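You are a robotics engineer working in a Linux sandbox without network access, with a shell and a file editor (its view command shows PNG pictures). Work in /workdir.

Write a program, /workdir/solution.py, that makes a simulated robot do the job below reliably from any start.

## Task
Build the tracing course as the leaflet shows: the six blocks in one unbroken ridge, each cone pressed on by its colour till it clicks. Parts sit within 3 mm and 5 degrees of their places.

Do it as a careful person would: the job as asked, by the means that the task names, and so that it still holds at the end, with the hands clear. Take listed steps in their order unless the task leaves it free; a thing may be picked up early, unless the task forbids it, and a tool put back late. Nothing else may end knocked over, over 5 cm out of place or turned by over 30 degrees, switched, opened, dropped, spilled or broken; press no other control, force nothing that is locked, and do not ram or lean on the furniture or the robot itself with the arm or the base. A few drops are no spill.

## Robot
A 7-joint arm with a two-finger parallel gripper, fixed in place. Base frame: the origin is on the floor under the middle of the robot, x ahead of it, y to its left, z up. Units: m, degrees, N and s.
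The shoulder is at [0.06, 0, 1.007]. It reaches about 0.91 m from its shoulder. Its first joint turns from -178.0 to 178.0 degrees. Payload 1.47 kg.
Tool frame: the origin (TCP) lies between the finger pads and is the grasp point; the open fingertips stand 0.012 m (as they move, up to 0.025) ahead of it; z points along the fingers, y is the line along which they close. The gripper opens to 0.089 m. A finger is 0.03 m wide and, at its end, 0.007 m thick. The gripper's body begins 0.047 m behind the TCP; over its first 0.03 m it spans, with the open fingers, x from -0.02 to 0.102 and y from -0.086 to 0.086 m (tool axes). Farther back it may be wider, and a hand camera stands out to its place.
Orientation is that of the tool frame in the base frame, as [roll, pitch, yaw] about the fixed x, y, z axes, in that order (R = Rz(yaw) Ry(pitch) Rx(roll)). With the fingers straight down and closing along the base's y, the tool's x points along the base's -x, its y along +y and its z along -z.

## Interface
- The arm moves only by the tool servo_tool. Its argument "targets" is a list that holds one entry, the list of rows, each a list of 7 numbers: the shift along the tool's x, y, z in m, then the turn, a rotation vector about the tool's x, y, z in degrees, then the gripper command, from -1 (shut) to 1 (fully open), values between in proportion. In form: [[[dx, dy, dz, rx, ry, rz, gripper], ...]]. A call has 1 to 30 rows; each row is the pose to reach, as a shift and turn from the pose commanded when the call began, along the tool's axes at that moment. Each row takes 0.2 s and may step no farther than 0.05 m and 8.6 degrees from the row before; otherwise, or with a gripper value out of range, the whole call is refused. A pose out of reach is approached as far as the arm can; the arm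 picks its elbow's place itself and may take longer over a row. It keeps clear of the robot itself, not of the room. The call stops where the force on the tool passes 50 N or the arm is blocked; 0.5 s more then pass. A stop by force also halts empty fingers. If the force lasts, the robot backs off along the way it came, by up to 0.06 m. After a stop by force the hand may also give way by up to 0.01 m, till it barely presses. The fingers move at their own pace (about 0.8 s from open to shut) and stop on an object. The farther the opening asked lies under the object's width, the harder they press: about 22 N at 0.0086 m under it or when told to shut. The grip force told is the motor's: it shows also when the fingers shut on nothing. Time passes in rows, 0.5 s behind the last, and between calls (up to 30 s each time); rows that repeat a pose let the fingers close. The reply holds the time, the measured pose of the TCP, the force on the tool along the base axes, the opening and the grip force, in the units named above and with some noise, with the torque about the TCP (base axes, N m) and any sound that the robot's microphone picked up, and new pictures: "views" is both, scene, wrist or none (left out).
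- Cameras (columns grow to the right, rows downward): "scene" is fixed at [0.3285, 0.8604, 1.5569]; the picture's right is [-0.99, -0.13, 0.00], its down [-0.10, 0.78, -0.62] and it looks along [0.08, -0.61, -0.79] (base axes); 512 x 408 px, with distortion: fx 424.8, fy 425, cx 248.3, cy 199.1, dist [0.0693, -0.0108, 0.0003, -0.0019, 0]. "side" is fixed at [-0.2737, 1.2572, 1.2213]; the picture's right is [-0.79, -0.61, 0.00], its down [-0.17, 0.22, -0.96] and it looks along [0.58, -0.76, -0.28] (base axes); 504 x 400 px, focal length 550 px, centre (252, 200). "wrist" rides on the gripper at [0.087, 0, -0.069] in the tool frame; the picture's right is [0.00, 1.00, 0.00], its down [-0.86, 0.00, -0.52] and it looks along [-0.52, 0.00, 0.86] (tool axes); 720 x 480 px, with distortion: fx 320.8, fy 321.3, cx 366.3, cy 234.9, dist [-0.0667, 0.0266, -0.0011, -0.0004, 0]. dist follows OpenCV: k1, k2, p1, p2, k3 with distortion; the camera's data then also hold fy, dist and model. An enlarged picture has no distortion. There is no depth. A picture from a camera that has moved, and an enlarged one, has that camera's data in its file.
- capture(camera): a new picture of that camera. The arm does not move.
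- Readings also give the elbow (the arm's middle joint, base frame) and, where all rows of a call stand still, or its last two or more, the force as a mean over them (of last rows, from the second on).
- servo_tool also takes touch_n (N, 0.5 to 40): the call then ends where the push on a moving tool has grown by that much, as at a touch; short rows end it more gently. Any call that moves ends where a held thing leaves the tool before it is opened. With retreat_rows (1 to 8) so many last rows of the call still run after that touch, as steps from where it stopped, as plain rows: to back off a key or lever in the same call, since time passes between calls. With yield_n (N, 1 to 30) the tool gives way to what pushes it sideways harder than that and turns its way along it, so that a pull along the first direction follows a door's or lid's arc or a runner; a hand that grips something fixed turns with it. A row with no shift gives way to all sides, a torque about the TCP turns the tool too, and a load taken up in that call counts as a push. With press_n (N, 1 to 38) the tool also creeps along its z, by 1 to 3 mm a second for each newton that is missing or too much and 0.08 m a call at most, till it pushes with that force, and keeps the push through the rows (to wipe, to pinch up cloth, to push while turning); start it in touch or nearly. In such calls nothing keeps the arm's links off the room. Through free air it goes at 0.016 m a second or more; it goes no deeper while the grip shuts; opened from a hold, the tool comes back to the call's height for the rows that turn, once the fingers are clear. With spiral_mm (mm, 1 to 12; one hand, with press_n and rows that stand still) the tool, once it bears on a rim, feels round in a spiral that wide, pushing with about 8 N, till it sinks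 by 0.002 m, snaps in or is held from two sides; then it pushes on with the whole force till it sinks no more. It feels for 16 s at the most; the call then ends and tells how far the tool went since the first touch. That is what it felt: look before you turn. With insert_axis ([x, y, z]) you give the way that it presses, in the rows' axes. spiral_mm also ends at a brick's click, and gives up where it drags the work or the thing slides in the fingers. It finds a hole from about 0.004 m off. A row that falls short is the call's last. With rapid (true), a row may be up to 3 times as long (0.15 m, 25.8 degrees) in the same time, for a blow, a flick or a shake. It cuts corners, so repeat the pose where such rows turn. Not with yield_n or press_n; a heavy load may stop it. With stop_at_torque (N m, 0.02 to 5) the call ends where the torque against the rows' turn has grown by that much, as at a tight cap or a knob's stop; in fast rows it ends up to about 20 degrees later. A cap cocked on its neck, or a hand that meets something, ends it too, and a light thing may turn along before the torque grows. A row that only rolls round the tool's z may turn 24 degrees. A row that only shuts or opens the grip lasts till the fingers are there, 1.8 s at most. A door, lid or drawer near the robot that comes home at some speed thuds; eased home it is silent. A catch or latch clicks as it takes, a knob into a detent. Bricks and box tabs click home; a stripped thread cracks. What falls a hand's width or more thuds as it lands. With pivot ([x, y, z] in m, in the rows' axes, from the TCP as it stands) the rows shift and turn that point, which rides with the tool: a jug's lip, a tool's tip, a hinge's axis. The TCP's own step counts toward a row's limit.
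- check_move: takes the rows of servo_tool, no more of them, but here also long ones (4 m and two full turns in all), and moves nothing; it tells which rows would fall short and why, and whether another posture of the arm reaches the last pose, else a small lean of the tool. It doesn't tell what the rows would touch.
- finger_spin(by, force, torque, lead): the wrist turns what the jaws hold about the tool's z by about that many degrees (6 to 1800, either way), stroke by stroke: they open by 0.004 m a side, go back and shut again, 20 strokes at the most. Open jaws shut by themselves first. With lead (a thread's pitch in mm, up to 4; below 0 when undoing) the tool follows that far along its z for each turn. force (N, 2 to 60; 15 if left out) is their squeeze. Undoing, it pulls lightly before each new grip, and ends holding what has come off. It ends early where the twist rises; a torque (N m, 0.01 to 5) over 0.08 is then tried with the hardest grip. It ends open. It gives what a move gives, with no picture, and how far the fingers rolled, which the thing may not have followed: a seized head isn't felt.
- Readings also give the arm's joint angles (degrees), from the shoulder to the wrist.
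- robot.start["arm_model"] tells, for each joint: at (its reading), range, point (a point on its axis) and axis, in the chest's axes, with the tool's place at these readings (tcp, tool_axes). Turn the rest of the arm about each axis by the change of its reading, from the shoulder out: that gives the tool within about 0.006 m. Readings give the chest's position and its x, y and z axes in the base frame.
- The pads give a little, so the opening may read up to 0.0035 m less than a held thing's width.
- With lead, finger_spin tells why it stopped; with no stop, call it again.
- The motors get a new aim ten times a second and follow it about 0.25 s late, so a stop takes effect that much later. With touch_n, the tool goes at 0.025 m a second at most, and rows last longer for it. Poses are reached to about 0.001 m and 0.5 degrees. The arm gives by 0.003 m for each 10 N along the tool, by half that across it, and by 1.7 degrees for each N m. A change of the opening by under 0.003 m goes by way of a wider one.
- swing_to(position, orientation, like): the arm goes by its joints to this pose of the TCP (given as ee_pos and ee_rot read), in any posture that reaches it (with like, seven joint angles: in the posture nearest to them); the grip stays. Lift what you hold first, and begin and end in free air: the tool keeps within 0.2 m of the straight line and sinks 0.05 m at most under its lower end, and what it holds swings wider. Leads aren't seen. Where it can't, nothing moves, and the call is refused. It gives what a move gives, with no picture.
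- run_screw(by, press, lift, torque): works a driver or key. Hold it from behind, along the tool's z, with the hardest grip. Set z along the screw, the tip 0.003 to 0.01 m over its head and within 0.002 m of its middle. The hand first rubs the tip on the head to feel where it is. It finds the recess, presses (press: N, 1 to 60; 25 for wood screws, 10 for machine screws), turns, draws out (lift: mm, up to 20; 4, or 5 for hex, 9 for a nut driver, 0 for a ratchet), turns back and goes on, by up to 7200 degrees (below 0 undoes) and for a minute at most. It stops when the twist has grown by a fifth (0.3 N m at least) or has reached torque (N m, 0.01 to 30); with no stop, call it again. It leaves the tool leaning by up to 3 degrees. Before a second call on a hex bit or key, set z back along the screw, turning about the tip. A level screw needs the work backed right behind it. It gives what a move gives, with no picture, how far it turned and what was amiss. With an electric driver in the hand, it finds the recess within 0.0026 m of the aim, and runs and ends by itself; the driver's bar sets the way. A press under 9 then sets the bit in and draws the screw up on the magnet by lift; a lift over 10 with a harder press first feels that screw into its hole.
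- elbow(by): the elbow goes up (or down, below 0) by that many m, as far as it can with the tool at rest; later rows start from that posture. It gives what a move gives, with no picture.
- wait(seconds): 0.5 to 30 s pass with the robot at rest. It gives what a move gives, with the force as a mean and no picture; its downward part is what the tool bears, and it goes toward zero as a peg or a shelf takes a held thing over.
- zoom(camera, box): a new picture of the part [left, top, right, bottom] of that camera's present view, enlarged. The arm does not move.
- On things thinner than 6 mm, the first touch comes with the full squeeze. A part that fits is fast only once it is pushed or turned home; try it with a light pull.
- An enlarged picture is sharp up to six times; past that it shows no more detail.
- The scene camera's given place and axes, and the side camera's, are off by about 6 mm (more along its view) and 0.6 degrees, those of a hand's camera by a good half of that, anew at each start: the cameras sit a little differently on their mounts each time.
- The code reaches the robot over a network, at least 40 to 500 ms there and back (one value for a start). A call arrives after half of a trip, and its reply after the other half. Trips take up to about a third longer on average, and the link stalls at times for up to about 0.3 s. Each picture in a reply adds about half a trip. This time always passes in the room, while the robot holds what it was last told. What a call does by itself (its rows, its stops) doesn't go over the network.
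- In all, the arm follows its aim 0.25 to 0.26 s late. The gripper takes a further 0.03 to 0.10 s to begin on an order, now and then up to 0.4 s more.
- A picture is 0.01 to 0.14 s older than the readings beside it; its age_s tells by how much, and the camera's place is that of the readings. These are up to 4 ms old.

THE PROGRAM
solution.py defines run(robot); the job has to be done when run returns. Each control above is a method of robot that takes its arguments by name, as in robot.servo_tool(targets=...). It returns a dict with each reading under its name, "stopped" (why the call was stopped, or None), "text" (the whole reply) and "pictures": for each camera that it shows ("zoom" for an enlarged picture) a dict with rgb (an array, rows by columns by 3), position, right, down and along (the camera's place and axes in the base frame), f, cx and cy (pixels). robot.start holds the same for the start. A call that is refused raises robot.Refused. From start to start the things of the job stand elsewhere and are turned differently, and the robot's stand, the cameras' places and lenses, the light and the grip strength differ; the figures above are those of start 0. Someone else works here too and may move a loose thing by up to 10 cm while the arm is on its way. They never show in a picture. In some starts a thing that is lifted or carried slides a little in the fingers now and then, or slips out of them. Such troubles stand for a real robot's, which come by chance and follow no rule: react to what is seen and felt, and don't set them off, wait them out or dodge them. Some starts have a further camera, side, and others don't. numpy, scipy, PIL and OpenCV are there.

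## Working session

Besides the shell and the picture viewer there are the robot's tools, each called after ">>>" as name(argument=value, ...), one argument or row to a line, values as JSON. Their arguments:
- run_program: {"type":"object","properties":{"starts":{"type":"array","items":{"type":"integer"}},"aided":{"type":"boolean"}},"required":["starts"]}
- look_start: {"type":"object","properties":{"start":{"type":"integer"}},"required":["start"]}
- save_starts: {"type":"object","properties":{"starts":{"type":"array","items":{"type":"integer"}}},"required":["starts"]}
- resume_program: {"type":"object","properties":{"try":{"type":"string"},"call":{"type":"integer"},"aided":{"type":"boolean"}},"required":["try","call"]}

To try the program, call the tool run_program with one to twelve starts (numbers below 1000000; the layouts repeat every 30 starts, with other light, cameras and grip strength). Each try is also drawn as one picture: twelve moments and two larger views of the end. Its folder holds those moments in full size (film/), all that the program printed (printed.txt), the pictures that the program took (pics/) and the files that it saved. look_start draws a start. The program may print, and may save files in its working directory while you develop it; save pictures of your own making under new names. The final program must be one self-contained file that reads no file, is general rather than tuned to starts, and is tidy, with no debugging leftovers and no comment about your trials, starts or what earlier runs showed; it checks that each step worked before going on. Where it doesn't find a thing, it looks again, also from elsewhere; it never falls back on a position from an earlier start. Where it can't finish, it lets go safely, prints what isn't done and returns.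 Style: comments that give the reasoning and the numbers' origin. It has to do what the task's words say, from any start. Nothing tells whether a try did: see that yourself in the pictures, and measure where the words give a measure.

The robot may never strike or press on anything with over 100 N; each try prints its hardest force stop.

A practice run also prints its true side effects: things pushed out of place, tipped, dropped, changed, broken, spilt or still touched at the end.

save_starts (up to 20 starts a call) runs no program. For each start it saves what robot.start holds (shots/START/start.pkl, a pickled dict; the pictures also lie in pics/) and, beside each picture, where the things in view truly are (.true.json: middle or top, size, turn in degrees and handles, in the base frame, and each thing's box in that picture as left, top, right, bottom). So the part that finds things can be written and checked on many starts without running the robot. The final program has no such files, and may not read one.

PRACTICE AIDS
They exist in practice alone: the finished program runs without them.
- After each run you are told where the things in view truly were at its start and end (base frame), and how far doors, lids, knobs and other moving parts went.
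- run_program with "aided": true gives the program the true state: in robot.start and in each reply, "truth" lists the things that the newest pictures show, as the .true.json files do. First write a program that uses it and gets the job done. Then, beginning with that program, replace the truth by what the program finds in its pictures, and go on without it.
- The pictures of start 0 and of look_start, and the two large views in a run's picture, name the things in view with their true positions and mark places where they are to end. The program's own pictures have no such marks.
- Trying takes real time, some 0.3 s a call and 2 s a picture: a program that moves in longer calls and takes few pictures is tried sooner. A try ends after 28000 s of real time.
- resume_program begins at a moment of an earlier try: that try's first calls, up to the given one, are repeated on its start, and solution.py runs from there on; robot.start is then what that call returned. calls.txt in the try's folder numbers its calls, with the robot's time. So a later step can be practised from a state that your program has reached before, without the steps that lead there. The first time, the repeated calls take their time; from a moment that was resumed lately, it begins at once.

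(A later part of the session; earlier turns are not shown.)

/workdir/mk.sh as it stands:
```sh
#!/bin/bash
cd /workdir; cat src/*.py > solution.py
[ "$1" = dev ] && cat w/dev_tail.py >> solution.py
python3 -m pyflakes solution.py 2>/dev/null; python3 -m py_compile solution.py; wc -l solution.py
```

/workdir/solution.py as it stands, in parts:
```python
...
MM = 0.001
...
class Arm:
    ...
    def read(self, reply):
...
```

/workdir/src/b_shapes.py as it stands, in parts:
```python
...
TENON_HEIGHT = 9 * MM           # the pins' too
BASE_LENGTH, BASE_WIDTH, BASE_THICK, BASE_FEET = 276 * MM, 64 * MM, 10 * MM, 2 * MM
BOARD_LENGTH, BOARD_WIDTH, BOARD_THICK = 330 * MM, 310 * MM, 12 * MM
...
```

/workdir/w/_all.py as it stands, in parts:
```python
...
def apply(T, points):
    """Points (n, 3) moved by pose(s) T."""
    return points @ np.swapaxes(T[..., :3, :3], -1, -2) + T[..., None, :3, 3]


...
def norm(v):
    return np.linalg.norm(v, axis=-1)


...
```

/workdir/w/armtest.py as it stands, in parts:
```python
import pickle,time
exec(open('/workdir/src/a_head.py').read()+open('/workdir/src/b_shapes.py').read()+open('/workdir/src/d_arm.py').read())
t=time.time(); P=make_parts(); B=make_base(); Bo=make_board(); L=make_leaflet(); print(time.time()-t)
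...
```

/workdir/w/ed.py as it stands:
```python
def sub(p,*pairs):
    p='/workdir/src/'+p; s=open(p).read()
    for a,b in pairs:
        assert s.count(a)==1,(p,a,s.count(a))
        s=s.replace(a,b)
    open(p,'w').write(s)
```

```bash
cd /workdir && ls runs/039_start1200 runs/039_start1200/film && cat > w/chk.py <<'E'
"""End states as printed by run_program (mm, deg): base, ramp, arch, step, hollow, peak, wave, green, red."""
import sys,numpy as np
from scipy.optimize import least_squares
from scipy.spatial.transform import Rotation as R
S=np.c_[[-87.5,-52.5,-17.5,17.5,52.5,87.5,-123,123],np.zeros(8),[18,24,26,26,30,18,23,23]]
for l in sys.stdin:
    if not l.strip(): continue
    n,rest=l.split(':'); P=[list(map(float,p.split())) for p in rest.split(';')]
    b=np.array(P[0][:3]); yaw=P[0][3]; Q=np.array([p[:3] for p in P[1:]])
    f=lambda a:(R.from_euler('xyz',[a[0],a[1],yaw+.5*np.tanh(a[2])],degrees=True).apply(S)+b-Q)
    a=least_squares(lambda a:f(a).ravel(),[0,0,0]).x
    dy=max(abs((p[3]-yaw+180)%360-180) for p in P[1:7])
    print(n,'worst %.1f mm'%np.linalg.norm(f(a),axis=1).max(),'worst z %.1f'%abs(f(a)[:,2]).max(),'yaw %.0f'%dy,'base tilt %.0f %.0f'%tuple(a[:2]))
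E
python3 w/chk.py <<'E'
1200:436 131 751 6;349 122 769 6;383 125 775 6;418 129 777 5;453 132 777 5;488 136 781 5;523 140 769 6;313 119 774;558 143 774
1231:498 405 763 -94;504 493 781 -95;501 458 787 -94;499 423 789 -94;496 388 789 -95;494 353 793 -94;491 318 781 -94;507 528 786;488 283 786
1262:476 529 762 94;483 442 781 95;481 477 786 94;478 512 788 94;475 547 787 94;472 582 791 94;470 617 778 94;486 407 786;467 652 783
1293:289 -360 763 178;377 -364 781 178;342 -362 787 178;306 -361 789 178;272 -360 789 178;237 -358 793 178;202 -356 781 178;412 -365 786;166 -355 786
1324:350 -350 763 180;438 -350 781 180;403 -350 787 -180;368 -350 789 179;333 -350 789 -179;298 -350 793 -180;263 -350 781 -180;473 -350 786;227 -350 786
1355:573 -348 762 5;486 -356 781 6;521 -353 786 5;556 -350 788 6;590 -346 788 5;625 -343 791 5;660 -340 779 6;451 -359 786;696 -337 784
1386:355 -353 763 -180;443 -353 781 -179;408 -353 787 -180;373 -353 789 180;338 -353 789 180;303 -353 793 180;268 -353 781 -180;478 -353 786;232 -354 786
1417:474 255 761 -85;467 342 781 -85;470 307 786 -85;473 272 787 -85;476 238 787 -85;479 203 790 -85;482 168 778 -85;464 377 786;485 132 782
1448:437 -328 762 9;351 -341 781 9;386 -336 786 9;421 -331 788 9;455 -325 788 9;490 -319 791 9;524 -314 779 9;316 -347 786;559 -309 784
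1479:457 415 763 -76;435 500 781 -75;443 466 787 -75;453 432 789 -75;461 398 789 -76;470 364 793 -76;478 330 781 -76;426 534 786;487 296 786
E
```

```text
runs/039_start1200:
calls.txt
film
film.png
pics
printed.txt
solution.py

runs/039_start1200/film:
00_0s.png
01_23s.png
02_55s.png
03_84s.png
04_113s.png
05_142s.png
06_168s.png
07_221s.png
08_275s.png
09_344s.png
10_410s.png
11_485s.png
1200 worst 0.9 mm worst z 0.2 yaw 1 base tilt 1 -0
1231 worst 0.7 mm worst z 0.2 yaw 1 base tilt 1 -0
1262 worst 1.0 mm worst z 0.8 yaw 1 base tilt 1 1
1293 worst 0.8 mm worst z 0.1 yaw 0 base tilt -0 -0
1324 worst 0.5 mm worst z 0.2 yaw 1 base tilt 0 -0
1355 worst 0.8 mm worst z 0.5 yaw 1 base tilt 0 1
1386 worst 0.6 mm worst z 0.2 yaw 1 base tilt -0 -0
1417 worst 0.8 mm worst z 0.6 yaw 0 base tilt -1 1
1448 worst 1.1 mm worst z 0.6 yaw 0 base tilt -0 1
1479 worst 0.7 mm worst z 0.0 yaw 1 base tilt 1 -0
```

View /workdir/runs/039_start1293/film.png

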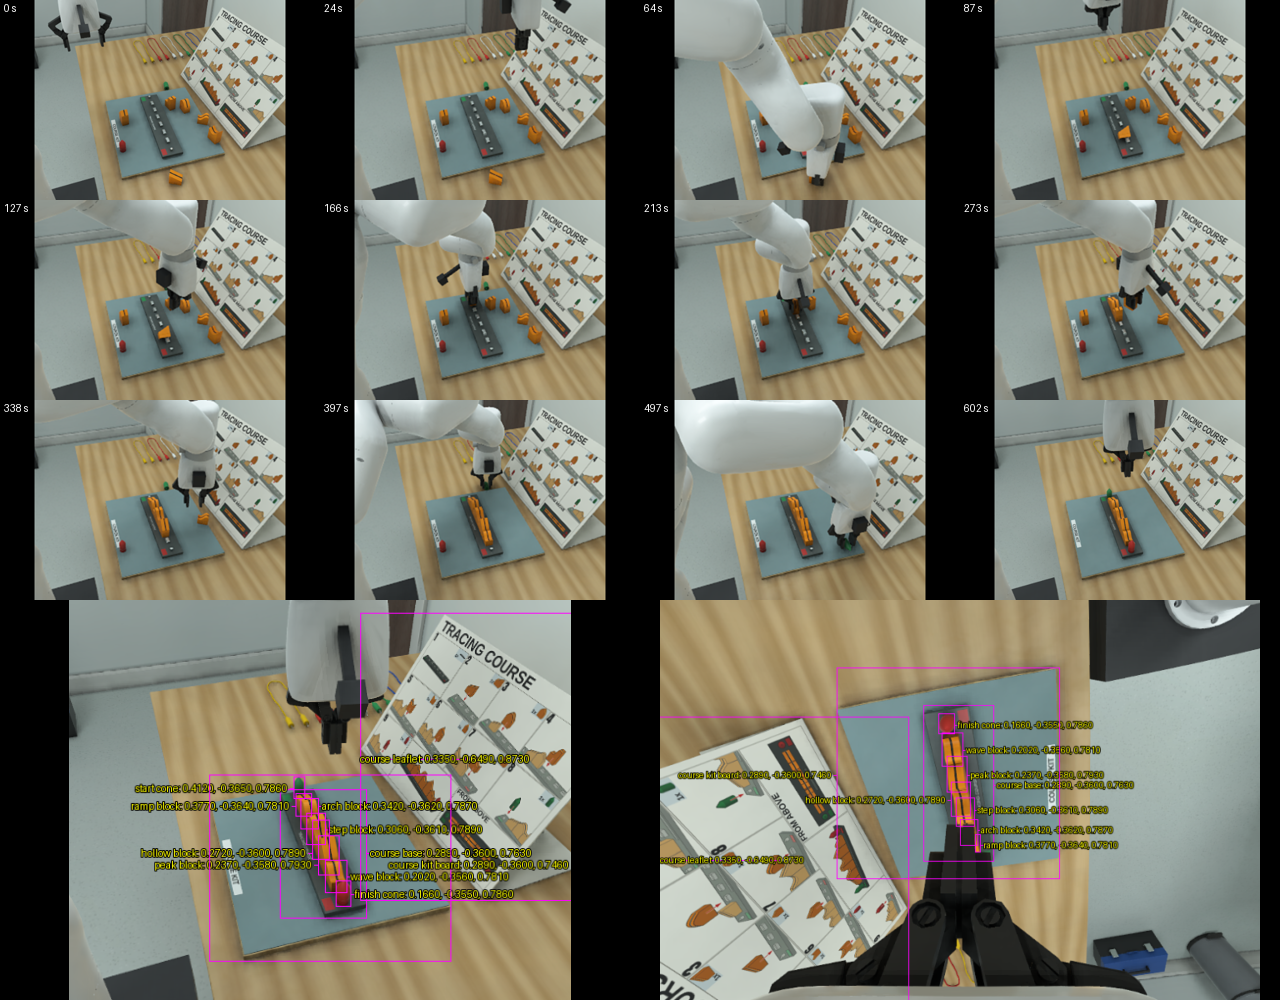

